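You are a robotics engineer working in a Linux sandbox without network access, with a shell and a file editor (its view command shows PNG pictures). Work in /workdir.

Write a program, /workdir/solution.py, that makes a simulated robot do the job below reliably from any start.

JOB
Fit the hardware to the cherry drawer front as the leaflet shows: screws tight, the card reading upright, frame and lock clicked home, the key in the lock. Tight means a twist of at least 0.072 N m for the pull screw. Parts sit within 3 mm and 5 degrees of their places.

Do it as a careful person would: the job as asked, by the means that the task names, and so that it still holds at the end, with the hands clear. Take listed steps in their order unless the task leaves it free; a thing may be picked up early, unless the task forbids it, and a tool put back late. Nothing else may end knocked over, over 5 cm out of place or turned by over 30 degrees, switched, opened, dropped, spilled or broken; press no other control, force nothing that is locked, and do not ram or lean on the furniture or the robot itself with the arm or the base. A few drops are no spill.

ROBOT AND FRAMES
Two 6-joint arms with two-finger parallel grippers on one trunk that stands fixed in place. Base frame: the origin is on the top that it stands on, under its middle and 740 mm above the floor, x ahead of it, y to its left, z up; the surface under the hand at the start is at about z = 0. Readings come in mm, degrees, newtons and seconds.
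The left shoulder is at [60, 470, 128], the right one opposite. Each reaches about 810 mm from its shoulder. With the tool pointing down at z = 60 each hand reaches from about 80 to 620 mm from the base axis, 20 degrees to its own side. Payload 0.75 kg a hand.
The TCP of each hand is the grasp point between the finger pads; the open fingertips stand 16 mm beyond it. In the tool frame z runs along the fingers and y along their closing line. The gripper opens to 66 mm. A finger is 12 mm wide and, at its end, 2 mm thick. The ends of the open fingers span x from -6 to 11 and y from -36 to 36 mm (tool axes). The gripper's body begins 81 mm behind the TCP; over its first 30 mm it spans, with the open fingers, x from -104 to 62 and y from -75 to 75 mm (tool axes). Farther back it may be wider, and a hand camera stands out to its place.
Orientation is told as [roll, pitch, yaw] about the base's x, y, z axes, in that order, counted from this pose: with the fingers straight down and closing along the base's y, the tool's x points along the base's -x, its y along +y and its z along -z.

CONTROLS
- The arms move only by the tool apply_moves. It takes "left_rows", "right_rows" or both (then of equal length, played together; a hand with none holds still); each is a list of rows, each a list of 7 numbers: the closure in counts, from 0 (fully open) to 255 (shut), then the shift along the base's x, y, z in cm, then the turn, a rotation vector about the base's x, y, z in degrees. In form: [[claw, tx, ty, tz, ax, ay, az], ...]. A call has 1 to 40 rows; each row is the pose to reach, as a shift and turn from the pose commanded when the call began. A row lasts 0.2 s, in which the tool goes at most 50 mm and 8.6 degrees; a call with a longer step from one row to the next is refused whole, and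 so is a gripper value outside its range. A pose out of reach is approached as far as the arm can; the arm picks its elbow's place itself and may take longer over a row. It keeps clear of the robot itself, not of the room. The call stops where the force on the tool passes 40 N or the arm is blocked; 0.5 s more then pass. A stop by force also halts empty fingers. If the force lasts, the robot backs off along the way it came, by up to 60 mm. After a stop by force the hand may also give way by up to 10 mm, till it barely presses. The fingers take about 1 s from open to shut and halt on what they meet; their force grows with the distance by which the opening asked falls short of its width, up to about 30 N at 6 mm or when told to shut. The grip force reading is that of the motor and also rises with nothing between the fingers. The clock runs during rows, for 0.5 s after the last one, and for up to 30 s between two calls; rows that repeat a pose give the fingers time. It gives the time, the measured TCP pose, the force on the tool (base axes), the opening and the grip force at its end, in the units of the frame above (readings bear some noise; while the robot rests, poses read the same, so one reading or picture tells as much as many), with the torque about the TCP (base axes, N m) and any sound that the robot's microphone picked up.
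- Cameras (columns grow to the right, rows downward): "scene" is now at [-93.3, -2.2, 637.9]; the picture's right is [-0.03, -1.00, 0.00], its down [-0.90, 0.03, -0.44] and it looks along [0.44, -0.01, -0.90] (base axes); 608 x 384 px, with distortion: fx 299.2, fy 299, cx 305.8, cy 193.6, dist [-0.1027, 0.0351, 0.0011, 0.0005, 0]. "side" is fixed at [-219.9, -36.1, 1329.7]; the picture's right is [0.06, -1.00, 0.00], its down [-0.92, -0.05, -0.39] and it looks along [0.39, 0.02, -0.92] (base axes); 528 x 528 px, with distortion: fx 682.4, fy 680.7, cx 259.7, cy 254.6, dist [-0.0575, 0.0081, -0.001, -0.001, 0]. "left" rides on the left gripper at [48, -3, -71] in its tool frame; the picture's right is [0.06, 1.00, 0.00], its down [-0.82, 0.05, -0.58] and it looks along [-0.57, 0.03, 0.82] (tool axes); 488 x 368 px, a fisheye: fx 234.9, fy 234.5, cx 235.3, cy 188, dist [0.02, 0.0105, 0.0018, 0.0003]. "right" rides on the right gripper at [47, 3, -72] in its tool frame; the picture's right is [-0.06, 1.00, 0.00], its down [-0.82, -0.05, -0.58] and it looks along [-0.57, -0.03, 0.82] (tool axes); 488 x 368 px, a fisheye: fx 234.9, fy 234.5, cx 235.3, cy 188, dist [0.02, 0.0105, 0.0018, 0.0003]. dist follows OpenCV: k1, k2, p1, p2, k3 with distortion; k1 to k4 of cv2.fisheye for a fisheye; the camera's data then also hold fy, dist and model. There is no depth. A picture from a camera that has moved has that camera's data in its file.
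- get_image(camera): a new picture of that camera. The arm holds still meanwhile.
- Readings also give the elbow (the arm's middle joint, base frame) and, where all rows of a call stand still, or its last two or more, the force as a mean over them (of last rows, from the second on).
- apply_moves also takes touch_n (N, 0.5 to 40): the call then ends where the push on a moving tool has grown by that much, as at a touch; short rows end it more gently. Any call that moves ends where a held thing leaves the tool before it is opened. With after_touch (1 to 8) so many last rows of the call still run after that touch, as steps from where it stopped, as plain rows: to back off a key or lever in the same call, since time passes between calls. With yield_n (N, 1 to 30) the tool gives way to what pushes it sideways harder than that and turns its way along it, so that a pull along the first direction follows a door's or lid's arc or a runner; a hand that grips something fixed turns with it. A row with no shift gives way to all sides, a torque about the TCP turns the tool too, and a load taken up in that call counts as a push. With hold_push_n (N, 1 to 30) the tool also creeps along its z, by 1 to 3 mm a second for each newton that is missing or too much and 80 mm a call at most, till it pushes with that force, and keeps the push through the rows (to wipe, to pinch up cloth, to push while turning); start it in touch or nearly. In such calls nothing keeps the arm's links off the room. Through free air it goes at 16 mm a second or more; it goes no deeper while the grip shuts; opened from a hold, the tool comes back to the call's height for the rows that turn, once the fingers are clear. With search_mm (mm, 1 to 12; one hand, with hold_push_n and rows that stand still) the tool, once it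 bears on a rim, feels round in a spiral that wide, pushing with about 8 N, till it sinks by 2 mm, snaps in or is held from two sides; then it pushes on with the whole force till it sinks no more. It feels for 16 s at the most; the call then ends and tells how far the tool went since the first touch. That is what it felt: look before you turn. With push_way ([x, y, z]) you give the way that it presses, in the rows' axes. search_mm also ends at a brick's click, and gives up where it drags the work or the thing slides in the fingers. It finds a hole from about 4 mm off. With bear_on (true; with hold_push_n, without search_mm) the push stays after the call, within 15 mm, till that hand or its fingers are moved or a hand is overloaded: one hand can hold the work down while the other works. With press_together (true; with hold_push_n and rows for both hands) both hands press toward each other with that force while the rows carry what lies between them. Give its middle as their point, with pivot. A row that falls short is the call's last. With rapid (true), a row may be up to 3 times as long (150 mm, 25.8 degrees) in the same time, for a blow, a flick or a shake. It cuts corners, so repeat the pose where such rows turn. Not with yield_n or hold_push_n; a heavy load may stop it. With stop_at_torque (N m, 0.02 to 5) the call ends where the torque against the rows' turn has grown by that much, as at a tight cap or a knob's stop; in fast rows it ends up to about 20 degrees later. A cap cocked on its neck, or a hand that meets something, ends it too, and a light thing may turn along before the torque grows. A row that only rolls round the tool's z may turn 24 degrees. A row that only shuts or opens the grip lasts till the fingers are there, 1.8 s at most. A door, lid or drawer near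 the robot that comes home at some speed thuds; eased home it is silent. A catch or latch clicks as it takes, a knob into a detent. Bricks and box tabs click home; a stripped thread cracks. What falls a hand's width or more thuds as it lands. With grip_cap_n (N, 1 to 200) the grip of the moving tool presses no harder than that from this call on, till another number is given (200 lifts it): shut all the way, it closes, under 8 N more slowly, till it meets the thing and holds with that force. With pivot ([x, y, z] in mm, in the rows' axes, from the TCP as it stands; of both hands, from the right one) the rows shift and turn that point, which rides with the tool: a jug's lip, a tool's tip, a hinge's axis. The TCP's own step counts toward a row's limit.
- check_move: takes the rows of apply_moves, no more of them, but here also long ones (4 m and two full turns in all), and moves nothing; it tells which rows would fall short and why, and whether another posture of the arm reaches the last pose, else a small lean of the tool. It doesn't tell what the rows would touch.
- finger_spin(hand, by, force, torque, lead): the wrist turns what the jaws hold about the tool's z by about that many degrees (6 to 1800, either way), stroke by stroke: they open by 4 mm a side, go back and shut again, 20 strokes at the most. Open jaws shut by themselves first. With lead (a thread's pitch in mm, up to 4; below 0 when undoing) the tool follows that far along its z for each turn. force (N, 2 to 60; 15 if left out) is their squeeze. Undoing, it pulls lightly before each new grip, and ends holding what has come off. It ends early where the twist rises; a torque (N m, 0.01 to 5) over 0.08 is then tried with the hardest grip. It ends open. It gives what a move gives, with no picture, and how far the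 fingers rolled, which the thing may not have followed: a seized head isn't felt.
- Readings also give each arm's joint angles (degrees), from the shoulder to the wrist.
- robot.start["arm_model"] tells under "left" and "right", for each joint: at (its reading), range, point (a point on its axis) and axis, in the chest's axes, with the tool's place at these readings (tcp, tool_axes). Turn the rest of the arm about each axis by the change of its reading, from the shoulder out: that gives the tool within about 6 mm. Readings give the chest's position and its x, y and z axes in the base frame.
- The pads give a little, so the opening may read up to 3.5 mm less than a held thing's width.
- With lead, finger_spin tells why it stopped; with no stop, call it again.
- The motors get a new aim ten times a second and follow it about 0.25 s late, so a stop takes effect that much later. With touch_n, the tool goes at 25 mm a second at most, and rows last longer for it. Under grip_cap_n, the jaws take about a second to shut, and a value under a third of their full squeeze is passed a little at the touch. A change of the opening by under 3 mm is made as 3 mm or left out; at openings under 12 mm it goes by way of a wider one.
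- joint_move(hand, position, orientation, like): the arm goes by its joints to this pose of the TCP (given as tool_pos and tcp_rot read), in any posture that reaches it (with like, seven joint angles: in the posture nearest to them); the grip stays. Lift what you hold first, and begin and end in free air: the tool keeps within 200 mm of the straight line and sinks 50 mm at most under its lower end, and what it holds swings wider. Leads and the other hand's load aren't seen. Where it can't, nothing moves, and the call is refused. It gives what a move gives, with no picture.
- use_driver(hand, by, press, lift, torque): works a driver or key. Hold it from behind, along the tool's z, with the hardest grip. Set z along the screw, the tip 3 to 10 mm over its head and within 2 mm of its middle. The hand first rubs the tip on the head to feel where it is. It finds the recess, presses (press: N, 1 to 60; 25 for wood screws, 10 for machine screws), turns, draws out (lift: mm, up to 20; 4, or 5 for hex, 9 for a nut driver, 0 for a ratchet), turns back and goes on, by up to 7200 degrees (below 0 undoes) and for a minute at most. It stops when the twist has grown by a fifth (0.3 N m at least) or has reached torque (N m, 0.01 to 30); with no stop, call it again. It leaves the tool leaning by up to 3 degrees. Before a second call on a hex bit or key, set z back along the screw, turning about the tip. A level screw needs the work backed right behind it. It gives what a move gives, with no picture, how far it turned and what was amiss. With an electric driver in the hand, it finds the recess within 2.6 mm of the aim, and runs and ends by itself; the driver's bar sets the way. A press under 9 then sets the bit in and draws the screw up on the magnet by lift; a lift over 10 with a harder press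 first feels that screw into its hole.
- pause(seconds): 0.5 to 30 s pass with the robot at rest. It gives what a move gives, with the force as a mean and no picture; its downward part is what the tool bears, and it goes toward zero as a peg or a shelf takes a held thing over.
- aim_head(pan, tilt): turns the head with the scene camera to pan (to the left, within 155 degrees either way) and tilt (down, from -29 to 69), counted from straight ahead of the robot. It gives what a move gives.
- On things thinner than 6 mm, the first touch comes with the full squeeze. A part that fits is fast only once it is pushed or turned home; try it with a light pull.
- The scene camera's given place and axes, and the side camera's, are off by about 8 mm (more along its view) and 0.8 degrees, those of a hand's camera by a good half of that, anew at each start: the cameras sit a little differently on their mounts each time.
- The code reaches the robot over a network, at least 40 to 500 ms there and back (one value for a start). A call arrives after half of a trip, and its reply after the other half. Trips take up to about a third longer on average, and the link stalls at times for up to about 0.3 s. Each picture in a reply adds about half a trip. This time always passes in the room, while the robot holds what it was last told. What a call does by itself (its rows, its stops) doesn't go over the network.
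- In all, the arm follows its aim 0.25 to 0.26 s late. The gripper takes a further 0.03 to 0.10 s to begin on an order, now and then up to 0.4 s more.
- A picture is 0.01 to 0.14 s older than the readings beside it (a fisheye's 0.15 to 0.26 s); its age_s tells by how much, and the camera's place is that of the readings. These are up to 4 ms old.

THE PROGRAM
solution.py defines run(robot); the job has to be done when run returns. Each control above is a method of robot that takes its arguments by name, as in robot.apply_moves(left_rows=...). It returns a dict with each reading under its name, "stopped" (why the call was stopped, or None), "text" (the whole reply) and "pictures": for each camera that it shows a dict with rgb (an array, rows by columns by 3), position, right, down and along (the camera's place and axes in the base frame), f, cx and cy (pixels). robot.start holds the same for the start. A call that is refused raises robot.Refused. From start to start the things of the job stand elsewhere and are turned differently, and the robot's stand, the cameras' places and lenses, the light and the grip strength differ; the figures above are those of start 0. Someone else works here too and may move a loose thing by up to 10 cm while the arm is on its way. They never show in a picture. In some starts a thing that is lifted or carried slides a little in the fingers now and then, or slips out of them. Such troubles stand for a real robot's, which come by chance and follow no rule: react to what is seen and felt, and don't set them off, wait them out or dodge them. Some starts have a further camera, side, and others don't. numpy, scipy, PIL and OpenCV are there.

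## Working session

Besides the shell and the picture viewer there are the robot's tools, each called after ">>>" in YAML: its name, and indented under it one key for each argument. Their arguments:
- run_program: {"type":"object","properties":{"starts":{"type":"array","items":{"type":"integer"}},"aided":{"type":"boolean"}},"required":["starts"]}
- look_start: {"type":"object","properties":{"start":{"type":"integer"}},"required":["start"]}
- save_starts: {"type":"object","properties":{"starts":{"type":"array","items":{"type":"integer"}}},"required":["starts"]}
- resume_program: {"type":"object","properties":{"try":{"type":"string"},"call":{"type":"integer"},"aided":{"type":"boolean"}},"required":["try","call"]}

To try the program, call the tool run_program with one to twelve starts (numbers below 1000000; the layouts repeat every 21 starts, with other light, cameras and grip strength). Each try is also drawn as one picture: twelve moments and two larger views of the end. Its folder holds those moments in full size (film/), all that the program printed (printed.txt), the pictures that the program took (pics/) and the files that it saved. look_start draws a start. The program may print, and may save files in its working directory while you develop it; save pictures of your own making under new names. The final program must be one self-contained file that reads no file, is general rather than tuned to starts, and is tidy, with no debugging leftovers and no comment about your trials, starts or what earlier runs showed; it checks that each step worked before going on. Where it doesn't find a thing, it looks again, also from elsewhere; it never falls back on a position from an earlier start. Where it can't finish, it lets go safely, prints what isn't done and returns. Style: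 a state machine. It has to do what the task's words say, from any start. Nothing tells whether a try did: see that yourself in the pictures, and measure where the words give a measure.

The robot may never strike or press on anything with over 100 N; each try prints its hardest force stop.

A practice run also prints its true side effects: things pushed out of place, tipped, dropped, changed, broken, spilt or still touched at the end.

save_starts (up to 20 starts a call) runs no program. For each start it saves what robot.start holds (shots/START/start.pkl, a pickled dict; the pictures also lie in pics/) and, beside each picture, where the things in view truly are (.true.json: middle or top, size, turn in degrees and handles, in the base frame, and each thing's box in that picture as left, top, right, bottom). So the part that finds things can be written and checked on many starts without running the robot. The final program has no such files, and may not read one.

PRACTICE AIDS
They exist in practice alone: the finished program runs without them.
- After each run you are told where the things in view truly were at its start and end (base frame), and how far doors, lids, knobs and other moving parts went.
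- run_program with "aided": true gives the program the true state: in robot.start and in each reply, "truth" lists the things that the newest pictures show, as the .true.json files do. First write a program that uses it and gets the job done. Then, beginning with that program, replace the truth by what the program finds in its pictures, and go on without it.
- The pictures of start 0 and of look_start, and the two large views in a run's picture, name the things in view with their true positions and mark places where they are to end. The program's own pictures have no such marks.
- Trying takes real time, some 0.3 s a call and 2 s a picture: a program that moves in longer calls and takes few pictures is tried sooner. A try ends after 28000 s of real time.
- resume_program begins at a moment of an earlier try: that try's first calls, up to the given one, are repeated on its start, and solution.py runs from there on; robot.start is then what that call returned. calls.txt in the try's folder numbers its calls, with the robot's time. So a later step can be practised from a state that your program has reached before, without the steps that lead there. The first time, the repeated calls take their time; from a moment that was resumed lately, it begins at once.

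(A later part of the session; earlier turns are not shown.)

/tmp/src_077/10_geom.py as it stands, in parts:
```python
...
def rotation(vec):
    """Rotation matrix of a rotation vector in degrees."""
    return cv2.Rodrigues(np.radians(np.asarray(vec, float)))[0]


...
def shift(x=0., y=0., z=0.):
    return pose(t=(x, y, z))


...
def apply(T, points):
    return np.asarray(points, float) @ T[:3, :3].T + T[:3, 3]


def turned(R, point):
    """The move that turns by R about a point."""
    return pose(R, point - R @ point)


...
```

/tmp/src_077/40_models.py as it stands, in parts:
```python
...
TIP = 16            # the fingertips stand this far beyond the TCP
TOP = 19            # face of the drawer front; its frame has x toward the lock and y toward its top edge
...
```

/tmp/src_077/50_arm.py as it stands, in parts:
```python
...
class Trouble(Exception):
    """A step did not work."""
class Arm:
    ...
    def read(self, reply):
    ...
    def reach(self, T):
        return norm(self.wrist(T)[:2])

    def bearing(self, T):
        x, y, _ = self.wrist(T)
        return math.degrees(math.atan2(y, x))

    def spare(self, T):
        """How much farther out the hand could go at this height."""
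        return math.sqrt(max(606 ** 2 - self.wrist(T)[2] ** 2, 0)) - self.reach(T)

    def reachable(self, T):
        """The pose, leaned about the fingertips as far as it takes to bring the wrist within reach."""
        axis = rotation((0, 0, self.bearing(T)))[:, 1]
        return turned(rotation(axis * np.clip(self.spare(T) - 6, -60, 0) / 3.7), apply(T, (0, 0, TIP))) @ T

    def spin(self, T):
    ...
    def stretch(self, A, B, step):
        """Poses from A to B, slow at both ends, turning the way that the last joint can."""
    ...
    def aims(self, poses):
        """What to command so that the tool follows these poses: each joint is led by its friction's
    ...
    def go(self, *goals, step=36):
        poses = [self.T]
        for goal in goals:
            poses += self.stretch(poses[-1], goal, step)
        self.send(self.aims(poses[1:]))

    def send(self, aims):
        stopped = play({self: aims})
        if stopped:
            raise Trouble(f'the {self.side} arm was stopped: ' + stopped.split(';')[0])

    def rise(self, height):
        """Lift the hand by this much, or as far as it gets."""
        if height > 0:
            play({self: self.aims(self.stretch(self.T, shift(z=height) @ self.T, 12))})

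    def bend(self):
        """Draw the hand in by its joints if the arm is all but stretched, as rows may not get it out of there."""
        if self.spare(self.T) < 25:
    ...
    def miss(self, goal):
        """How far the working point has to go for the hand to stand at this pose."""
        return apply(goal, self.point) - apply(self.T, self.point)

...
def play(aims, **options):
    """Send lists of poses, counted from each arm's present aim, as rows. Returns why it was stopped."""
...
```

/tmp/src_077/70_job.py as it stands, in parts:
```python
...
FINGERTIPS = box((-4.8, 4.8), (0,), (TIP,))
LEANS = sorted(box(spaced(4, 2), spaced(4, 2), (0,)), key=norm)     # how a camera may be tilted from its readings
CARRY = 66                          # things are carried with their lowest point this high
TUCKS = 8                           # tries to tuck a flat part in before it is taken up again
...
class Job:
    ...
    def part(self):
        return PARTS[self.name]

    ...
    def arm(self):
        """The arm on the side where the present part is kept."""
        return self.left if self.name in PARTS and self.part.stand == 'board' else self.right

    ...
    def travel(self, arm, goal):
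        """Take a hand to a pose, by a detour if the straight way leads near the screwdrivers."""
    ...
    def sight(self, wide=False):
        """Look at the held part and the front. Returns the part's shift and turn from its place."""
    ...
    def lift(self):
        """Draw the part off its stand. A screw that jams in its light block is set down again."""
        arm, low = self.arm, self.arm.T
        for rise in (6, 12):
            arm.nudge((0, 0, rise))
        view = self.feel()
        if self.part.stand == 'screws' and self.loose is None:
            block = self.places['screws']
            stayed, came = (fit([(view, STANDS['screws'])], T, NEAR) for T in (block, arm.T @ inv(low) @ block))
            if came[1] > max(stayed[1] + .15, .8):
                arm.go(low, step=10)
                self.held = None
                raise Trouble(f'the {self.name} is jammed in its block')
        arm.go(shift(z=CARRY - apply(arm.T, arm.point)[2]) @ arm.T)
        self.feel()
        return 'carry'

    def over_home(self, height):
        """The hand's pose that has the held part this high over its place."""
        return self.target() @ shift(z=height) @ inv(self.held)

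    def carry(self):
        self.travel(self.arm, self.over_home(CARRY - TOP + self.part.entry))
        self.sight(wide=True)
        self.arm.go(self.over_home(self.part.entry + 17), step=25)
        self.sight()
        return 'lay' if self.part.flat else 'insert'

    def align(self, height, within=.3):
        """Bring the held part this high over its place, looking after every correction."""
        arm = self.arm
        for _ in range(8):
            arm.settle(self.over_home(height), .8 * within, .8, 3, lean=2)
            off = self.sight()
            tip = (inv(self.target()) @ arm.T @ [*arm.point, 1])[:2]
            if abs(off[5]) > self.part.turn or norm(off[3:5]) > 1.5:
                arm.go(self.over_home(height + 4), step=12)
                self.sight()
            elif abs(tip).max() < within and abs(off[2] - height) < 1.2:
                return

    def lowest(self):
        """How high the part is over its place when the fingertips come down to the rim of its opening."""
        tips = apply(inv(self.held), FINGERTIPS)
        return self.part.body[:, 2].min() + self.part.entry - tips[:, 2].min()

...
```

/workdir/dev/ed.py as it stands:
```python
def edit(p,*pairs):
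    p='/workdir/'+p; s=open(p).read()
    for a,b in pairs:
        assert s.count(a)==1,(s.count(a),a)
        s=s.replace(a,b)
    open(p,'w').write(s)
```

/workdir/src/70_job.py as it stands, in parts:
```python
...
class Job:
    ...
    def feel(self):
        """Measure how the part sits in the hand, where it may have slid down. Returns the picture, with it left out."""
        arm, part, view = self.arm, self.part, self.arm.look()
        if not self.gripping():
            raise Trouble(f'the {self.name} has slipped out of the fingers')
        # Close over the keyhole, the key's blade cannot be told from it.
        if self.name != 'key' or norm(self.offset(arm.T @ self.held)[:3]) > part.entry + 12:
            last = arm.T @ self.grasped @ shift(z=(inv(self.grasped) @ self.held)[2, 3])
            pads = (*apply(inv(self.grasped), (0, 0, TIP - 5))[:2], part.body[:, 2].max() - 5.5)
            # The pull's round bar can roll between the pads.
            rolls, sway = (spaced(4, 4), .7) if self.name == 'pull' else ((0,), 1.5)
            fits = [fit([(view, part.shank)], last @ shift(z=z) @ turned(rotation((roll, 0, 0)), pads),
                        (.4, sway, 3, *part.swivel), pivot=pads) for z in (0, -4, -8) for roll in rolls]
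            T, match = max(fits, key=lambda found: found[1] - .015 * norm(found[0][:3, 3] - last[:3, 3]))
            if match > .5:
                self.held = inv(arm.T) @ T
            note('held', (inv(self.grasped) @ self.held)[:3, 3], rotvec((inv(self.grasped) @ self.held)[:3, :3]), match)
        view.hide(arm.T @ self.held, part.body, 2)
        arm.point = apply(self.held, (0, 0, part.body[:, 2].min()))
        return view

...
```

```bash
cd /workdir && grep -n -i "stopped in\|Trouble" runs/078_start97/log.txt | cut -c1-330; grep -h "^1[2-4][0-9] " runs/078_start97/log.txt | cut -c1-200 | head -30; sed -n 125,140p runs/078_start97/calls.txt | cut -c1-300
```

```text
327:129 252.9 apply_moves [] l [281.8, -53.5, 65.8] [1.0, 0.3, 9.3] F[-11.0, 26.5, -7.0] w7.1 g32.8 stopped in row 5 (left hand): the force on the tool passed its limit at 40 N (the readings are from after the stop); the commanded pose is now the measured one ['stops so far: 1, the hardest at 40 N', 'stopped in row 5 (left hand)
329:> Trouble in carry: the left arm was stopped: stopped in row 5 (left hand): the force on the tool passed its limit at 40 N (the readings are from after the stop)
333:131 256.5 apply_moves [] l [281.6, -52.9, 94.8] [0.9, 0.2, 9.3] F[-15.4, 33.1, -8.8] w7.1 g32.9 stopped in row 4 (left hand): the force on the tool passed its limit at 40 N (the readings are from after the stop); the commanded pose is now the measured one ['stops so far: 2, the hardest at 40 N', 'stopped in row 4 (left hand)
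335:> Trouble in carry: the left arm was stopped: stopped in row 4 (left hand): the force on the tool passed its limit at 40 N (the readings are from after the stop)
354:135 263.1 apply_moves [] l [281.0, -55.8, 64.7] [0.8, 0.5, 8.9] F[-4.2, 10.8, -4.0] w7.1 g33.2 stopped in row 4 (left hand): the force on the tool passed its limit at 40 N (the readings are from after the stop); the commanded pose is now the measured one ['stops so far: 3, the hardest at 40 N', 'stopped in row 4 (left hand):
356:> Trouble in carry: the left arm was stopped: stopped in row 4 (left hand): the force on the tool passed its limit at 40 N (the readings are from after the stop)
360:137 266.6 apply_moves [] l [281.9, -55.7, 96.8] [0.3, 0.2, 9.2] F[-3.2, 7.6, 0.2] w7.1 g32.8 stopped in row 3 (left hand): the force on the tool passed its limit at 40 N (the readings are from after the stop); the commanded pose is now the measured one ['stops so far: 4, the hardest at 40 N', 'stopped in row 3 (left hand): t
362:> Trouble in carry: the left arm was stopped: stopped in row 3 (left hand): the force on the tool passed its limit at 40 N (the readings are from after the stop)
366:139 270.4 apply_moves [] l [280.9, -54.9, 99.9] [0.7, 0.2, 9.2] F[-12.8, 29.7, -9.8] w7.1 g33.1 stopped in row 4 (left hand): the force on the tool passed its limit at 40 N (the readings are from after the stop); the commanded pose is now the measured one ['stops so far: 5, the hardest at 40 N', 'stopped in row 4 (left hand)
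368:> Trouble in carry: the left arm was stopped: stopped in row 4 (left hand): the force on the tool passed its limit at 40 N (the readings are from after the stop)
370:140 272.5 apply_moves [] l [280.6, -52.9, 120.9] [-0.2, -0.2, 9.3] F[-9.2, 20.9, -7.6] w7.1 g33.1 stopped in row 7 (left hand): the force on the tool passed its limit at 40 N (the readings are from after the stop); the commanded pose is now the measured one ['stops so far: 6, the hardest at 40 N', 'stopped in row 7 (left han
120 235.7 get_image [('camera', 'left')]   
121 237.7 apply_moves [('grip_cap_n', 200)] l [376.1, 333.2, 39.9] [0.1, -0.1, -67.6] F[0.7, 0.4, 5.2] w7.1 g32.9  
122 240.2 apply_moves [] l [375.8, 333.6, 45.3] [-0.7, 0.7, -67.5] F[-1.1, 0.8, -4.8] w7.1 g33.2  
123 242.9 apply_moves [] l [375.0, 333.9, 53.5] [-1.4, 1.5, -67.5] F[1.0, -0.6, -8.7] w7.1 g32.8  
124 242.9 get_image [('camera', 'left')]   
125 245.2 apply_moves [] l [374.5, 334.8, 90.9] [-2.0, 2.0, -67.4] F[3.3, -0.9, -3.9] w7.1 g33.0  
126 245.2 get_image [('camera', 'left')]   
127 250.3 apply_moves [] l [282.1, -53.8, 100.8] [0.6, 0.2, 9.4] F[-1.0, 4.7, -3.0] w7.1 g32.3  
128 250.3 get_image [('camera', 'left')]   
129 252.9 apply_moves [] l [281.8, -53.5, 65.8] [1.0, 0.3, 9.3] F[-11.0, 26.5, -7.0] w7.1 g32.8 stopped in row 5 (left hand): the force on the tool passed its limit at 40 N (the readings are from afte
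130 255.1 apply_moves [] l [282.3, -52.9, 91.0] [1.5, 0.3, 9.4] F[-3.0, 7.4, -4.4] w7.1 g33.4  ['stops so far: 1, the hardest at 40 N']
131 256.5 apply_moves [] l [281.6, -52.9, 94.8] [0.9, 0.2, 9.3] F[-15.4, 33.1, -8.8] w7.1 g32.9 stopped in row 4 (left hand): the force on the tool passed its limit at 40 N (the readings are from afte
132 258.7 apply_moves [] l [280.1, -53.6, 109.8] [0.8, 0.1, 9.1] F[16.4, -36.0, 3.8] w7.1 g33.0  ['stops so far: 2, the hardest at 40 N']
133 260.8 apply_moves [] l [282.9, -52.1, 88.4] [1.6, 0.6, 9.2] F[-14.8, 33.1, -7.9] w7.1 g33.4  ['stops so far: 2, the hardest at 40 N']
134 260.8 get_image [('camera', 'left')]   
135 263.1 apply_moves [] l [281.0, -55.8, 64.7] [0.8, 0.5, 8.9] F[-4.2, 10.8, -4.0] w7.1 g33.2 stopped in row 4 (left hand): the force on the tool passed its limit at 40 N (the readings are from after
136 265.3 apply_moves [] l [281.9, -55.7, 94.1] [1.0, 0.4, 9.0] F[-8.9, 21.7, -6.7] w7.1 g33.2  ['stops so far: 3, the hardest at 40 N']
137 266.6 apply_moves [] l [281.9, -55.7, 96.8] [0.3, 0.2, 9.2] F[-3.2, 7.6, 0.2] w7.1 g32.8 stopped in row 3 (left hand): the force on the tool passed its limit at 40 N (the readings are from after t
138 268.8 apply_moves [] l [282.2, -54.7, 118.8] [-0.1, 0.0, 9.3] F[-6.5, 14.2, -8.7] w7.1 g33.2  ['stops so far: 4, the hardest at 40 N']
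139 270.4 apply_moves [] l [280.9, -54.9, 99.9] [0.7, 0.2, 9.2] F[-12.8, 29.7, -9.8] w7.1 g33.1 stopped in row 4 (left hand): the force on the tool passed its limit at 40 N (the readings are from afte
140 272.5 apply_moves [] l [280.6, -52.9, 120.9] [-0.2, -0.2, 9.3] F[-9.2, 20.9, -7.6] w7.1 g33.1 stopped in row 7 (left hand): the force on the tool passed its limit at 40 N (the readings are from af
141 274.1 apply_moves [] l [281.3, -54.9, 101.2] [0.1, 0.0, 9.2] F[-9.5, 22.7, -9.4] w7.1 g33.0  ['stops so far: 6, the hardest at 40 N']
142 274.1 get_image [('camera', 'left')]   
143 276.6 apply_moves [] l [282.3, -54.5, 66.0] [-0.1, 1.0, 9.2] F[-5.0, 11.1, -7.9] w7.1 g32.6  ['stops so far: 6, the hardest at 40 N']
144 276.6 get_image [('camera', 'left')]   
145 279.6 apply_moves [] l [282.1, -54.7, 57.4] [-0.3, 0.9, 9.2] F[11.0, -25.1, 1.3] w7.1 g33.0  ['stops so far: 6, the hardest at 40 N']
146 281.6 apply_moves [] l [282.1, -54.9, 57.8] [-0.3, 0.9, 9.2] F[-1.1, 3.7, -3.6] w7.1 g32.9  ['stops so far: 6, the hardest at 40 N']
147 283.3 apply_moves [] l [281.7, -55.0, 58.1] [-0.4, 0.9, 9.2] F[7.3, -15.0, -1.0] w7.1 g32.9  ['stops so far: 6, the hardest at 40 N']
148 283.3 get_image [('camera', 'left')]   
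149 285.6 apply_moves [] l [281.6, -55.0, 58.3] [-0.4, 0.9, 9.2] F[-1.7, 5.0, -4.8] w7.1 g32.9  ['stops so far: 6, the hardest at 40 N']
125 245.2 s apply_moves
126 245.5 s get_image
127 250.3 s apply_moves
128 250.7 s get_image
129 252.9 s apply_moves
130 255.1 s apply_moves
131 256.5 s apply_moves
132 258.7 s apply_moves
133 260.8 s apply_moves
134 261.1 s get_image
135 263.1 s apply_moves
136 265.3 s apply_moves
137 266.6 s apply_moves
138 268.8 s apply_moves
139 270.4 s apply_moves
140 272.5 s apply_moves
```

```bash
cd /workdir && cat src/60_turn.py && cat > /tmp/e1.py <<'EOF'
exec(open('dev/ed.py').read())
edit('src/50_arm.py',
('''    def reachable(self, T):
        """The pose, leaned about the fingertips as far as it takes to bring the wrist within reach."""
        axis = rotation((0, 0, self.bearing(T)))[:, 1]
        return turned(rotation(axis * np.clip(self.spare(T) - 6, -60, 0) / 3.7), apply(T, (0, 0, TIP))) @ T
''','''    def reachable(self, T, margin=6):
        """The pose, leaned about the fingertips as far as it takes to bring the wrist within reach."""
        axis = rotation((0, 0, self.bearing(T)))[:, 1]
        return turned(rotation(axis * np.clip(self.spare(T) - margin, -60, 0) / 3.7), apply(T, (0, 0, TIP))) @ T
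'''),
('''            poses += self.stretch(poses[-1], goal, step)
        self.send(self.aims(poses[1:]))

    def send(self, aims):
        stopped = play({self: aims})
        if stopped:
            raise Trouble(f'the {self.side} arm was stopped: ' + stopped.split(';')[0])
''','''            poses += self.stretch(poses[-1], goal, step)
        for tries_left in (2, 1, 0):
            try:
                return self.send(self.aims(poses[1:]))
            except Trouble:
                # In an arm that is all but stretched, the joints' friction alone can read as a stopping force.
                if not tries_left or self.spare(self.T) > 35:
                    raise
                poses = poses[np.argmin([norm(self.miss(T)) for T in poses[:-1]]):]

    def send(self, aims):
        stopped = play({self: aims})
        if stopped:
            raise Trouble(f'the {self.side} arm was stopped: ' + stopped.split(';')[0])
'''))
edit('src/70_job.py',
('CARRY = 66                          # things are carried with their lowest point this high',
 'CARRY = 72                          # parts and fingertips are carried at least this high'),
('''        arm.go(shift(z=CARRY - apply(arm.T, arm.point)[2]) @ arm.T)
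''','''        arm.go(shift(z=CARRY - apply(arm.T, [arm.point, *FINGERTIPS])[:, 2].min()) @ arm.T)
'''),
('''        self.travel(self.arm, self.over_home(CARRY - TOP + self.part.entry))
        self.sight(wide=True)
        self.arm.go(self.over_home(self.part.entry + 17), step=25)
''','''        arm = self.arm
        self.travel(arm, arm.reachable(self.over_home(max(self.part.entry, self.lowest()) + CARRY - TOP), 25))
        self.sight(wide=True)
        arm.go(self.over_home(self.part.entry + 17), step=25)
'''))
EOF
python3 /tmp/e1.py && python3 build.py && grep -n "def carry" -A8 src/70_job.py
```

```text
# ---------------------------------------------------------------- planning the front's turn

# Footprints (x, y, width, depth) of what stands round the front.
FOOTPRINTS = {'board': (0, 0, 190, 240), 'screws': (0, 0, 50, 80), 'card': (0, 0, 80, 60), 'driver': (42, 0, 190, 70)}
TRUNK_RADIUS = 62
PUSH_POINTS = {'left': (-110, 78), 'right': (95, -78)}      # where the fingers push, in the front's frame


def on_front(states, point):
    """Where a point of the front lies for front states (..., [x, y, yaw])."""
    c, s = np.cos(np.radians(states[..., 2])), np.sin(np.radians(states[..., 2]))
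    return states[..., :2] + np.stack([c * point[0] - s * point[1], s * point[0] + c * point[1]], -1)


def overreach(states, left, right):
    """How far the worst of the front's working points lies beyond easy reach of the arm that serves it."""
    needs = ((left, (LOCK_X, CARD_ROW), 555), (left, (0, PULL_ROW), 550), (right, (0, CARD_ROW), 560),
             (right, (SCREW_X, PULL_ROW), 500), (right, (-SCREW_X, PULL_ROW), 500))
    return np.max([norm(on_front(states, p) - arm.shoulder, axis=-1) - limit for arm, p, limit in needs], 0)


def plan_turn(places, left, right):
    """The best way to swing the front's lock end forward between two fingers that push its long sides.
    While it turns they can also shift it sideways. Returns its states [x, y, yaw] along the way."""
    start = np.array([*places['front'][:2, 3], heading(places['front'])])
    rim = [apply(places[name], rectangle(x, y, 0, w, h, (w // 14, h // 14), ANY)[:, :3])
           for name, (x, y, w, h) in FOOTPRINTS.items() if name in places]
    rim = np.vstack(rim + [circle(0, 0, 0, TRUNK_RADIUS, 16, ANY)[:, :3]])[:, :2]
    drifts = np.repeat(box(*[spaced(100, 25)] * 3), 6, axis=1)
    plans = []
    for goal in np.arange(max(start[2] + 6, -24), max(start[2] + 7, 13), 6):
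        yaws = np.linspace(start[2], goal, 19)
        sideways = np.radians((yaws[1:] + yaws[:-1]) / 2)
        steps = drifts[..., None] * np.c_[-np.sin(sideways), np.cos(sideways)] * np.radians(yaws[1] - yaws[0])
        centres = start[:2] + np.cumsum(np.concatenate([0 * steps[:, :1], steps], 1), 1)
        states = np.concatenate([centres, np.broadcast_to(yaws[:, None], (len(centres), 19, 1))], -1)
        away = rim - centres[:, :, None]
        c, s = np.cos(np.radians(yaws))[:, None], np.sin(np.radians(yaws))[:, None]
        gap = np.maximum(abs(c * away[..., 0] + s * away[..., 1]) - 170, abs(c * away[..., 1] - s * away[..., 0]) - 72)
        hands = {arm: on_front(states, PUSH_POINTS[arm.side]) for arm in (left, right)}
        cost = (overreach(states[:, -1], left, right) + .5 * np.maximum(14 - gap.min(-1), 0).sum(-1)
                + .02 * abs(drifts).mean(-1)
                + sum(np.maximum(norm(p - arm.shoulder, axis=-1) - 570, 0).max(-1) for arm, p in hands.items())
                + np.maximum(115 - norm(hands[right] - places['driver'][:2, 3], axis=-1), 0).max(-1))
        plans.append((states[cost.argmin()], -cost.min()))
    return best(plans)[0]
440:    def carry(self):
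441-        arm = self.arm
442-        self.travel(arm, arm.reachable(self.over_home(max(self.part.entry, self.lowest()) + CARRY - TOP), 25))
443-        self.sight(wide=True)
444-        arm.go(self.over_home(self.part.entry + 17), step=25)
445-        self.sight()
446-        return 'lay' if self.part.flat else 'insert'
447-
448-    def align(self, height, within=.3):
```

>>> run_program:
  starts: [97,104]
  aided: true

```text
start 97: the program ran to its end; ended at 951 s after 537 calls; force stops 0; side effects: none; picture: runs/079_start97/film.png
truly, at the start (base frame, mm): cherry drawer front middle [312.0, -45.0, 10.0], turned -84.0 degrees; pull backplate middle [271.0, 285.0, 26.0], turned -67.0 degrees; drawer pull middle [378.0, 329.0, 31.0], turned -67.0 degrees; label card middle [229.0, -419.0, 31.0], turned -67.0 degrees; lock ring middle [216.0, 262.0, 26.0], turned -67.0 degrees; drawer key middle [240.0, 207.0, 25.0], turned -67.0 degrees; pull screw middle [160.0, -303.0, 32.0], turned -64.0 degrees; pull screw middle [196.0, -286.0, 32.0], turned -64.0 degrees; card frame middle [327.0, 308.0, 16.0], turned -67.0 degrees; drawer lock middle [193.0, 318.0, 16.0], turned -67.0 degrees; hardware board middle [295.0, 295.0, 14.0], turned -67.0 degrees; electric cross screwdriver middle [388.0, -331.0, 159.0], turned -87.0 degrees; way bar (green end pushed in: it drives in; red: o middle [383.0, -331.0, 108.0], slid to 5.0 (shut -5.0, open 5.0); electric cross screwdriver shaft middle [388.0, -331.0, 55.0], turned to -0.0 degrees (shut 0.0, open 360.0); screw block middle [178.0, -294.0, 15.0], turned -64.0 degrees; tool block middle [391.0, -373.0, 35.0], turned -87.0 degrees
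truly, at the end (base frame, mm): cherry drawer front middle [282.0, -19.0, 10.0], turned 10.0 degrees; pull backplate middle [287.0, -52.0, 20.0], turned 10.0 degrees; drawer pull middle [287.0, -52.0, 36.0], turned 9.0 degrees; label card middle [276.0, 13.0, 18.0], turned 9.0 degrees; lock ring middle [389.0, 33.0, 20.0], turned 9.0 degrees; drawer key middle [390.0, 33.0, 31.0], turned 9.0 degrees; pull screw middle [228.0, -62.0, 19.0], turned 16.0 degrees; pull screw middle [346.0, -42.0, 19.0], turned -170.0 degrees; card frame middle [276.0, 13.0, 19.0], turned 10.0 degrees; drawer lock middle [390.0, 32.0, 16.0], turned 9.0 degrees; cross screwdriver middle [393.0, -414.0, 101.0], turned -87.0 degrees; electric cross screwdriver middle [387.0, -331.0, 159.0], turned -87.0 degrees; way bar (green end pushed in: it drives in; red: o middle [383.0, -331.0, 108.0], slid to 5.0 (shut -5.0, open 5.0); card rest middle [229.0, -419.0, 15.0], turned -67.0 degrees; tool block middle [391.0, -373.0, 35.0], turned -87.0 degrees; screw block middle [176.0, -296.0, 15.0], turned -65.0 degrees
truly, parts that move: way bar (green end pushed in: it drives in; red: o slides from -5 (shut) to 5 (open) mm: 5 at the start, 5 to 5 on the way, 5 at the end; electric cross screwdriver shaft turns from 0 (shut) to 360 (open) degrees: -0 at the start, -4866.8 to -0 on the way, -4866.3 at the end
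537 All the hardware is fitted.

start 104: the program ran to its end; ended at 1172 s after 613 calls; force stops 0; side effects: none; picture: runs/079_start104/film.png
truly, at the start (base frame, mm): cherry drawer front middle [238.0, -51.0, 10.0], turned -81.0 degrees; pull backplate middle [313.0, 278.0, 26.0], turned -60.0 degrees; drawer pull middle [413.0, 337.0, 31.0], turned -60.0 degrees; label card middle [317.0, -328.0, 31.0], turned -105.0 degrees; lock ring middle [262.0, 249.0, 26.0], turned -60.0 degrees; drawer key middle [293.0, 197.0, 25.0], turned -60.0 degrees; pull screw middle [150.0, -275.0, 32.0], turned -94.0 degrees; pull screw middle [190.0, -278.0, 32.0], turned -94.0 degrees; card frame middle [366.0, 309.0, 16.0], turned -60.0 degrees; drawer lock middle [232.0, 300.0, 16.0], turned -60.0 degrees; electric cross screwdriver middle [447.0, -241.0, 159.0], turned -60.0 degrees; way bar (green end pushed in: it drives in; red: o middle [443.0, -244.0, 108.0], slid to 5.0 (shut -5.0, open 5.0); hardware board middle [336.0, 292.0, 14.0], turned -60.0 degrees; cross screwdriver middle [490.0, -313.0, 101.0], turned -60.0 degrees; tool block middle [469.0, -277.0, 35.0], turned -60.0 degrees; card rest middle [317.0, -328.0, 15.0], turned -105.0 degrees
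truly, at the end (base frame, mm): cherry drawer front middle [269.0, -5.0, 10.0], turned -5.0 degrees; pull backplate middle [266.0, -39.0, 20.0], turned -5.0 degrees; drawer pull middle [266.0, -39.0, 36.0], turned -5.0 degrees; label card middle [273.0, 27.0, 18.0], turned -5.0 degrees; lock ring middle [386.0, 17.0, 20.0], turned 0.0 degrees; drawer key middle [387.0, 16.0, 31.0], turned -5.0 degrees; pull screw middle [206.0, -33.0, 19.0], turned -42.0 degrees; pull screw middle [326.0, -44.0, 19.0], turned 150.0 degrees; card frame middle [272.0, 27.0, 19.0], turned -5.0 degrees; drawer lock middle [387.0, 16.0, 16.0], turned -5.0 degrees; card rest middle [316.0, -328.0, 15.0], turned -105.0 degrees; electric cross screwdriver middle [448.0, -242.0, 159.0], turned -61.0 degrees; cross screwdriver middle [490.0, -313.0, 101.0], turned -61.0 degrees; screw block middle [171.0, -276.0, 15.0], turned -90.0 degrees; hardware board middle [335.0, 292.0, 14.0], turned -60.0 degrees; way bar (green end pushed in: it drives in; red: o middle [444.0, -244.0, 108.0], slid to 5.0 (shut -5.0, open 5.0)
truly, parts that move: way bar (green end pushed in: it drives in; red: o slides from -5 (shut) to 5 (open) mm: 5 at the start, 5 to 5 on the way, 5 at the end; electric cross screwdriver shaft turns from 0 (shut) to 360 (open) degrees: -0 at the start, -5017.2 to -0 on the way, -5017.2 at the end
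613 All the hardware is fitted.
```

```bash
cd /workdir && rm -rf /tmp/src_079 && cp -r src /tmp/src_079 && grep -l "slipped out" runs/*/log.txt | while read f; do echo "$f: $(grep -h 'slipped out\|Not done\|All the hard' $f | sed 's/> Trouble in //; s/ has slipped out of the fingers//' | tr '\n' '|')"; done; cat dev/wrap.py; cat dev/show.py
```

```text
runs/060_start24/log.txt: take: the card|> Not done: ring, lock, key|
runs/071_start66/log.txt: lift: the pull|> Not done: pull, near screw, far screw, tightening, card, frame, ring, lock, key|


# ================= dev wrapper (never in the final program)
import pickle,glob,os,traceback,time
np.set_printoptions(precision=2,suppress=True,linewidth=160)
class Spy:
    def __init__(s,r): s.r=r; s.start=r.start; s.Refused=r.Refused; s.n=0; s.t=r.start.get('time_s',0); s.truth={}; s.log=open('log.txt','w'); s.rep=open('replies.pkl','wb'); s.last=[]
    def __getattr__(s,k):
        f=getattr(s.r,k)
        def g(**kw):
            o=f(**kw); s.n+=1; s.t=o.get('time_s',s.t)
            s.last=o.get('truth') or []
            pickle.dump((s.n,k,kw,{a:b for a,b in o.items() if a not in('pictures','text')}),s.rep); s.rep.flush()
            for t in o.get('truth') or []:
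                if isinstance(t,dict): s.truth[t['name']]=t
            extra=[l for l in o.get('text','').split('\n') if not l.startswith(('time_s','left_','right_','chest','head pan','left joints','right joints','taken','truth'))]
            hs=[h for h in('left','right') if h+'_rows' in kw or kw.get('hand')==h]
            s.log.write(f"{s.n} {s.t} {k} {[(a,b) for a,b in kw.items() if 'rows' not in a]} "+' '.join(f"{h[0]} {o.get(h+'_tool_pos')} {o.get(h+'_tcp_rot')} F{o.get(h+'_contact_force')} w{o.get(h+'_grip_width')} g{o.get(h+'_grasp_force')}" for h in hs)+f" {o.get('stopped') or ''} {extra if extra else ''}\n"); s.log.flush()
            return o
        return g
SPY=None; NF=[0]
_print=print
def print(*a):
    t=' '.join(str(x) for x in a); SPY.log.write('> '+t+'\n'); SPY.log.flush()
    if t[:1].isupper(): _print(f'{SPY.n}',t[:100])
def note(*a): print(*a)
_fit=fit
def fit(pairs,T,spread,*a,**k):
    T2,m=_fit(pairs,T,spread,*a,**k); f=sys._getframe(1); who=(f.f_back if f.f_code.co_name=='<genexpr>' else f).f_code.co_name
    if who=='hunt' and hasattr(pairs[0][0],'_n'): return T2,m
    NF[0]+=1; v,M=pairs[-1]
    SPY.log.write(f"   fit{NF[0]} {who} match {m:.2f} d {(inv(T)@T2)[:3,3]} {rotvec((inv(T)@T2)[:3,:3])} at {T2[:3,3]} yaw {heading(T2):.2f} tilt {np.degrees(T2[:2,2])}\n")
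    for v,M in pairs:
        if not hasattr(v,'_n'): v._n=NF[0]*10+[id(p[0]) for p in pairs].index(id(v)); cv2.imwrite(f'view{v._n}.png',v.image[...,:3].astype(np.uint8))
    pickle.dump((who,[(dict(v.__dict__,image=v._n,hidden=cv2.imencode('.png',v.hidden)[1]),M.astype(np.float32)) for v,M in pairs],T,spread,T2,m),open(f'fit{NF[0]:03d}.pkl','wb'))
    return T2,m
import sys
def _state(j):
    return {k:({a:b for a,b in v.__dict__.items() if a!='robot'} if isinstance(v,Arm) else v) for k,v in j.__dict__.items() if k not in('robot','troubles')}
_step=Job.step
def _st(j,state):
    SPY.log.write(f'=== {state} {getattr(j,"name",None)} after call {SPY.n} t={SPY.t}\n'); pickle.dump((state,SPY.t,SPY.n,_state(j)),open(f'state_{SPY.n:04d}.pkl','wb'))
    if state in STOP or f'{state}:{getattr(j,"name",0)}' in STOP: return 'end'
    try: return _step(j,state)
    except Trouble as e:
        nm=(j.name or 'front').split()[-1].replace('tightening','screwdriver')
        note('truth',j.arm.T[:3,3].round(),[(t['name'],t['centre'],t.get('yaw'),t.get('tilt')) for t in SPY.truth.values() if 'yaw' in t and t['name'].endswith(nm)])
        raise
Job.step=_st
def run(robot):
    try: _run(robot)
    except Exception as e: SPY.log.write('EXC '+traceback.format_exc()); _print('EXC',repr(e)[:200]); SPY.log.close()
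def _run(robot):
    global SPY
    SPY=Spy(robot); t=robot.start.get('time_s',0); t0=time.time()
    if RESUME and t>0:
        state,_,n,d=pickle.loads(RESUME); SPY.n=n
        j=Job.__new__(Job); j.robot=SPY
        for k,v in d.items():
            if k in('left','right'):
                a=Arm.__new__(Arm); a.point=np.zeros(3); a.load=0.; a.leans={}; a.__dict__.update(v); a.robot=SPY; v=a
            setattr(j,k,v)
        j.__dict__.setdefault('loose',None); j.__dict__.setdefault('touches',0); j.__dict__.setdefault('troubles',[])
        if (FIRST or state) in('take','choose','fetch_driver','check','press','tuck','seek'): j.held=None
        for a in(j.left,j.right): a.read(SPY.pause(seconds=.5))
        if j.loose is None and (FIRST or state) in('check','press','tuck'): j.loose=j.target()
        exec(PATCH)
        j.run(FIRST or state)
    else:
        j=Job(SPY); exec(PATCH); j.run()
    SPY.log.write('real %.0f s\n'%(time.time()-t0)); SPY.log.close()
"""show.py run n n n ... [sc=1] [cols=3] [crop=x,y,w,h] [raw=1] [g=gamma]"""
from lib import *
a=dict(x.split('=') for x in sys.argv[1:] if '=' in x); ns=[x for x in sys.argv[1:] if '=' not in x]; sc=float(a.get('sc',1)); ims=[]; lab=[]
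for n in ns[1:]:
    r,n=n.split(':') if ':' in n else (ns[0],n)
    pairs,T,sp,T2,m=loadfit(r,int(n)); v,M=pairs[-1]; im=draw(v,T2,None if 'raw' in a else M,sc,float(a.get('g',1)),'raw' not in a)
    if 'crop' in a: x,y,w,h=map(float,a['crop'].split(',')); im=crop(im,(x,y),w,h,sc)
    ims.append(im); lab.append('%s:%s %.2f'%(r,n,m))
mont(ims,int(a.get('cols',3)),labels=lab)
```

```bash
cd /workdir && cat src/20_camera.py src/25_edges.py src/40_models.py; sed -n 55,75p src/10_geom.py
```

```text
# ---------------------------------------------------------------- pictures and edge fitting

def with_yellowness(rgb):
    """The picture with a fourth channel that tells brass from wood and steel, in light and shade alike."""
    return np.dstack([rgb, 70 * np.log((rgb[..., 1] + 12) / (rgb[..., 2] + 12))])


class View:
    """One picture with its lens and its pose T in the base frame."""

    def __init__(self, picture):
        self.image = with_yellowness(np.asarray(picture['rgb'], np.float32))
        u, _, vt = np.linalg.svd(np.array([picture['right'], picture['down'], picture['along']]).T)
        self.T = pose(u @ vt, picture['position'])
        self.focal = np.array([picture['f'], picture.get('fy', picture['f'])])
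        self.centre = np.array([picture['cx'], picture['cy']])
        self.dist = np.array(picture.get('dist', np.zeros(5)))
        self.fisheye = picture.get('model') == 'fisheye'
        self.hidden = np.zeros(self.image.shape[:2], np.uint8)
        if self.fisheye:
            self.hidden[:] = 1
            cv2.circle(self.hidden, tuple(int(c) for c in self.centre), int(1.12 * self.focal[0]), 0, -1)
        self.hidden[:3] = self.hidden[-3:] = self.hidden[:, :3] = self.hidden[:, -3:] = 1

    def pixels(self, T, points):
        """Pixels of points that are given in the frame T."""
        P, k = apply(inv(self.T) @ T, points), self.dist
        if self.fisheye:
            r = np.hypot(P[..., 0], P[..., 1]) + 1e-9
            angle = np.minimum(np.arctan2(r, P[..., 2]), 1.7)
            a2 = angle * angle
            gain = angle * (1 + a2 * (k[0] + a2 * (k[1] + a2 * (k[2] + a2 * k[3])))) / r
            return P[..., :2] * gain[..., None] * self.focal + self.centre
        x, y = np.moveaxis(P[..., :2] / np.maximum(P[..., 2:], 1), -1, 0)
        r2 = x * x + y * y
        gain = 1 + r2 * (k[0] + r2 * (k[1] + r2 * k[4]))
        bent = [x * gain + 2 * k[2] * x * y + k[3] * (r2 + 2 * x * x),
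                y * gain + 2 * k[3] * x * y + k[2] * (r2 + 2 * y * y)]
        return np.stack(bent, -1) * self.focal + self.centre

    def sample(self, uv, image=None, mode=cv2.INTER_CUBIC):
        """Values of the picture, or of an image of its size, at a table of pixels."""
        uv = np.clip(uv, -9, 9999).astype(np.float32)
        return cv2.remap(self.image if image is None else image, uv[..., 0], uv[..., 1], mode)

    def sees(self, uv):
        height, width = self.hidden.shape
        index = np.clip(np.round(uv), 0, (width - 1, height - 1)).astype(int)
        return self.hidden[index[..., 1], index[..., 0]] == 0

    def hide(self, T, corners, margin=3):
        """Leave out of all fits what a convex body with these corners covers."""
        corners = np.asarray(corners, float)
        f = np.linspace(0, 1, 9)[:, None, None, None]
        uv = self.pixels(T, (corners[:, None] * f + corners[None] * (1 - f)).reshape(-1, 3))
        hull = cv2.convexHull(np.round(uv).astype(np.int32))
        cv2.fillPoly(self.hidden, [hull], 1)
        cv2.polylines(self.hidden, [hull], True, 1, 2 * margin)

    def top_view(self, T, xs, ys, z):
        """The picture laid onto a level grid of the frame T (rows: xs), and where it is seen."""
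        X, Y = np.meshgrid(xs, ys, indexing='ij')
        uv = self.pixels(T, np.stack([X, Y, np.full(X.shape, float(z))], -1))
        return self.sample(uv, mode=cv2.INTER_LINEAR), self.sees(uv)


# An edge model is a table of points on outlines that run anticlockwise as seen from above:
# point (3), tangent (3), the side from which the edge is clean (INSIDE: the camera stands over its
# inner side), and the channels' weights for inside less outside (4, all 0 for any step).
ANY, DARK, BRIGHT = (0, 0, 0, 0), (-.33, -.33, -.33, 0), (.33, .33, .33, 0)
BRASS, NOT_BRASS, STEEL, BLUE = (0, 0, 0, 1), (0, 0, 0, -1), (-.5, 0, .5, 0), (0, 0, 1, 0)
WARM, RED, PALE = (.5, 0, -.5, 0), (.5, -.5, -.3, 0), (-.2, .5, .5, 0)
BOTH, INSIDE, OUTSIDE = 0, 1, -1


def edges(points, tangents, colour, side):
    return np.c_[points, tangents, np.tile([side, *colour], (len(points), 1))]


def line(a, b, count, colour, side=BOTH):
    a, b = np.array(a, float), np.array(b, float)
    f = (np.arange(count)[:, None] + .5) / count
    return edges(a + (b - a) * (.03 + .94 * f), np.tile((b - a) / norm(b - a), (count, 1)), colour, side)


def rectangle(x, y, z, w, h, counts, colour, side=BOTH):
    corners = [(x + a * w / 2, y + b * h / 2, z) for a, b in ((-1, -1), (1, -1), (1, 1), (-1, 1))]
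    return np.vstack([line(corners[i], corners[(i + 1) % 4], counts[i % 2], colour, side) for i in range(4)])


def circle(x, y, z, r, count, colour, side=BOTH, span=(0, 360)):
    a = np.radians(span[0] + (span[1] - span[0]) * (np.arange(count) + .5) / count)
    return edges(np.c_[x + r * np.cos(a), y + r * np.sin(a), np.full(count, z)],
                 np.c_[-np.sin(a), np.cos(a), np.zeros(count)], colour, side)


def moved(T, model):
    return np.c_[apply(T, model[:, :3]), model[:, 3:6] @ T[:3, :3].T, model[:, 6:]]


def box(xs, ys, zs):
    return np.array([(x, y, z) for x in xs for y in ys for z in zs], float)


def project(view, T, model):
    """The part of a model that is clean from this view, its pixels and their outward normals."""
    toward = (inv(T) @ view.T)[:2, 3] - model[:, :2]
    inward = toward[:, 1] * model[:, 3] - toward[:, 0] * model[:, 4]
    model = model[inward * model[:, 6] >= 0]
    uv = view.pixels(T, model[:, :3])
    along = view.pixels(T, model[:, :3] + .1 * model[:, 3:6]) - uv
    along /= norm(along, axis=1)[:, None] + 1e-9
    return model, uv, np.c_[-along[:, 1], along[:, 0]]


def contrast(steps, model):
    """Strength of colour steps (..., point, 4) as each point's weights count it.
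    Yellowness would draw an edge toward its darker side, so it only tells which steps count."""
    weights, yellow = model[:, 7:10], model[:, 10]
    plain = np.where(weights.any(1), (steps[..., :3] * weights).sum(-1), norm(steps[..., :3], axis=-1) / 1.7)
    return plain * np.where(yellow, np.clip(steps[..., 3] * yellow / 4, 0, 1), 1)


def find_edges(view, T, model, reach):
    """Look across each model edge for the picture's edge: points, pixels found, normals, found or not."""
    model, uv, normals = project(view, T, model)
    seen = view.sees(uv)
    model, uv, normals = model[seen], uv[seen], normals[seen]
    if not len(model):
        return model[:, :3], uv, normals, np.zeros(0, bool)
    offsets = np.arange(-reach - 1.5, reach + 1.51, .5)
    across = uv + normals * offsets[:, None, None]
    profile = sum(view.sample(across + k * normals[:, ::-1] * (1, -1)) for k in (-1, 0, 1)) / 3
    strength = contrast(profile[:-2] - profile[2:], model)
    middle = strength[1:-1]
    peaks = np.where((middle >= strength[:-2]) & (middle > strength[2:]), middle, 0)
    peaks = peaks * np.exp(-.5 * (offsets[2:-2, None] / reach) ** 2)
    i, k = peaks.argmax(0), np.arange(len(model))
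    a, b, c = strength[i, k], strength[i + 1, k], strength[i + 2, k]
    found = uv + normals * (offsets[i + 2] + .25 * (a - c) / np.minimum(a - 2 * b + c, -1e-6))[:, None]
    return model[:, :3], found, normals, (peaks.max(0) > 4) & view.sees(found)


def fit(pairs, T, spread, reaches=(5, 3, 2, 1.5), pivot=(0, 0, 0)):
    """Fit the pose T to (view, model) pairs; spread is how far it may be off in x, y, z and in their turns about
    a pivot. Returns the pose and the share of the model's visible points that lie on the picture's edges."""
    x, prior = np.zeros(6), np.diag(1 / np.square(np.array(spread, float)))

    def posed(x):
        return T @ shift(*x[:3]) @ turned(rotation(x[3:]), pivot)

    for reach in reaches:
        found = [(view, *find_edges(view, posed(x), model, reach)) for view, model in pairs]
        good = np.concatenate([f[4] for f in found])
        if good.sum() < 6:
            return T, 0.

        def misses(x):
            return np.concatenate([((v.pixels(posed(x), P) - uv) * n).sum(1) for v, P, uv, n, _ in found])[good]

        for _ in range(4):
            miss = misses(x)
            J = np.stack([(misses(x + step) - miss) / .02 for step in np.eye(6) * .02], 1)
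            weights = 1 / (1 + (miss / max(reach / 4, .4)) ** 2) / max(reach / 3, .6) ** 2
            x = x - np.linalg.solve(J.T * weights @ J + prior, J.T * weights @ miss + prior @ x)
    return posed(x), float((abs(misses(x)) < .9).sum() / len(good))


def best(fits):
    """The one of these (pose, match) pairs that matches best."""
    return max(fits, key=lambda found: found[1])


def spaced(limit, step):
    count = int(round(limit / step))
    return np.arange(-count, count + 1) * float(step)


def search(pairs, T, xs, ys, zs=(0,), yaws=(0,), blur=2.5):
    """Try all these shifts and turns of T, and return the one whose edges match best."""
    shifts, found = box(xs, ys, zs), []
    smooth = [cv2.GaussianBlur(view.image, (0, 0), blur) for view, _ in pairs]
    for yaw in yaws:
        start, score = T @ planar(0, 0, yaw), 0
        for (view, model), image in zip(pairs, smooth):
            model, _, normals = project(view, start, model)
            uv = view.pixels(start, model[:, :3] + shifts[:, None])
            inner, outer = (view.sample(uv + s * blur * normals, image, cv2.INTER_LINEAR) for s in (-1, 1))
            score = score + (np.tanh(contrast(inner - outer, model) / 25) * view.sees(uv)).sum(1)
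        found.append((start @ shift(*shifts[score.argmax()]), score.max()))
    return best(found)[0]


def hunt(view, model, T, yaws, rolls, spread):
    """Look for a part that lies within 10 cm of T, on the mat or on something, level or tilted.
    Returns its pose and the share of its edges that were found."""
    fits = []
    for offset in box(spaced(66, 66), spaced(66, 66), (0, 8, 17)):
        start = search([(view, model[::2])], shift(*offset) @ T, spaced(33, 3), spaced(33, 3), yaws=yaws, blur=2)
        for roll in rolls:
            found, match = fit([(view, model)], start @ pose(rotation((roll, 0, 0))), spread, (7, 5, 3, 2, 1.5))
            fits.append((found, match * view.sees(project(view, found, model)[1]).mean()))
    T, match = best(fits)
    for _ in range(4):
        T, _ = fit([(view, model)], T, spread)
    return T, match


# ---------------------------------------------------------------- shapes (mm)

TIP = 16            # the fingertips stand this far beyond the TCP
TOP = 19            # face of the drawer front; its frame has x toward the lock and y toward its top edge
FOOT = TOP + 7      # top of the fitted pull's feet
PULL_ROW, CARD_ROW, LOCK_X, SCREW_X = -34, 32, 115, 60


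def finger_edges(width):
    parts = []
    for s in (-1, 1):
        y = s * (width / 2 - .06)
        near, far, outer = np.array([4.83, y, TIP]), np.array([-4.83, y, TIP]), np.array([4.83, y + s * 1.92, TIP])
        for a, b, count in ((near, far, 8), (far, far + 40 * np.array([-.369, s * .103, -1]), 20),
                            (outer + 25 * np.array([.199, s * .431, -1]), outer, 14)):
            parts.append(line(*(a, b)[::s], count, DARK))
    return np.vstack(parts)


def finger_bodies(width):
    """Corners of convex bodies that hold the fingers, in tool axes."""
    slices = ((TIP, -5, 5, 0, 2), (-14, -16, 11, 3, 15), (-45, -28, 20, 5, 38), (-75, -34, 26, 5, 55))
    rings = [[box((x0, x1), (s * (width / 2 + y0), s * (width / 2 + y1)), (z,)) for z, x0, x1, y0, y1 in slices]
             for s in (-1, 1)]
    return [np.vstack(r[i:i + 2]) for r in rings for i in range(3)]


def hand_boxes(width):
    """Opposite corners of boxes that hold the gripper's body and its fingers at this opening, in tool axes."""
    return np.array([[(-104, -75, -230), (66, 75, -50)],
                     [(-24, -width / 2 - 34, -50), (17, width / 2 + 34, -14)],
                     [(-13, -width / 2 - 13, -14), (9, width / 2 + 13, TIP)]])


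def front_edges(fitted=()):
    """The drawer front's outline, those of its holes and recesses that are still open, and of what is fitted."""
    parts = [rectangle(0, 0, TOP, 340.3, 144.2, (56, 20), WARM),
             rectangle(0, 0, .5, 340.3, 144.2, (40, 14), WARM, OUTSIDE)]
    if 'plate' not in fitted:
        parts += [rectangle(0, PULL_ROW, TOP, 151.9, 30.2, (16, 6), DARK, INSIDE)]
        parts += [circle(s * SCREW_X, PULL_ROW, TOP - 1.4, 5.2, 14, DARK) for s in (-1, 1)]
    if 'pull' in fitted:
        parts += [rectangle(0, PULL_ROW, TOP + 3, 149.5, 27.6, (30, 8), ANY, INSIDE)]
    if 'card' not in fitted:
        parts += [rectangle(0, CARD_ROW, TOP - .4, 78.1, 40, (12, 8), DARK, INSIDE)]
    if 'frame' not in fitted:
        parts += [circle(s * 47, CARD_ROW, TOP, 2.5, 10, DARK) for s in (-1, 1)]
    if 'ring' not in fitted:
        parts += [circle(LOCK_X, CARD_ROW, TOP, 15.9, 20, DARK, INSIDE)]
        parts += [circle(LOCK_X, CARD_ROW, TOP - 1.4, 9.6, 7, DARK, BOTH, (a - 50, a + 50)) for a in (0, 180)]
        parts += [line((LOCK_X + s * 4, CARD_ROW + s * 8.1, TOP - 1.4), (LOCK_X - s * 4, CARD_ROW + s * 8.1, TOP - 1.4),
                       4, DARK) for s in (-1, 1)]
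    else:
        parts += [circle(LOCK_X, CARD_ROW, TOP + 2.6, 15.05, 30, BRASS, INSIDE)]
    return np.vstack(parts)
def turned(R, point):
    """The move that turns by R about a point."""
    return pose(R, point - R @ point)


def heading(T):
    """Yaw of a thing lying flat, or of a hand pointing down."""
    return math.degrees(math.atan2(-T[0, 1], T[1, 1]))


def wrap(angle, period=360.):
    return (angle + period / 2) % period - period / 2


def blend(A, B, f):
    return pose(rotation(f * rotvec(B[:3, :3] @ A[:3, :3].T)) @ A[:3, :3], A[:3, 3] + f * (B[:3, 3] - A[:3, 3]))
```

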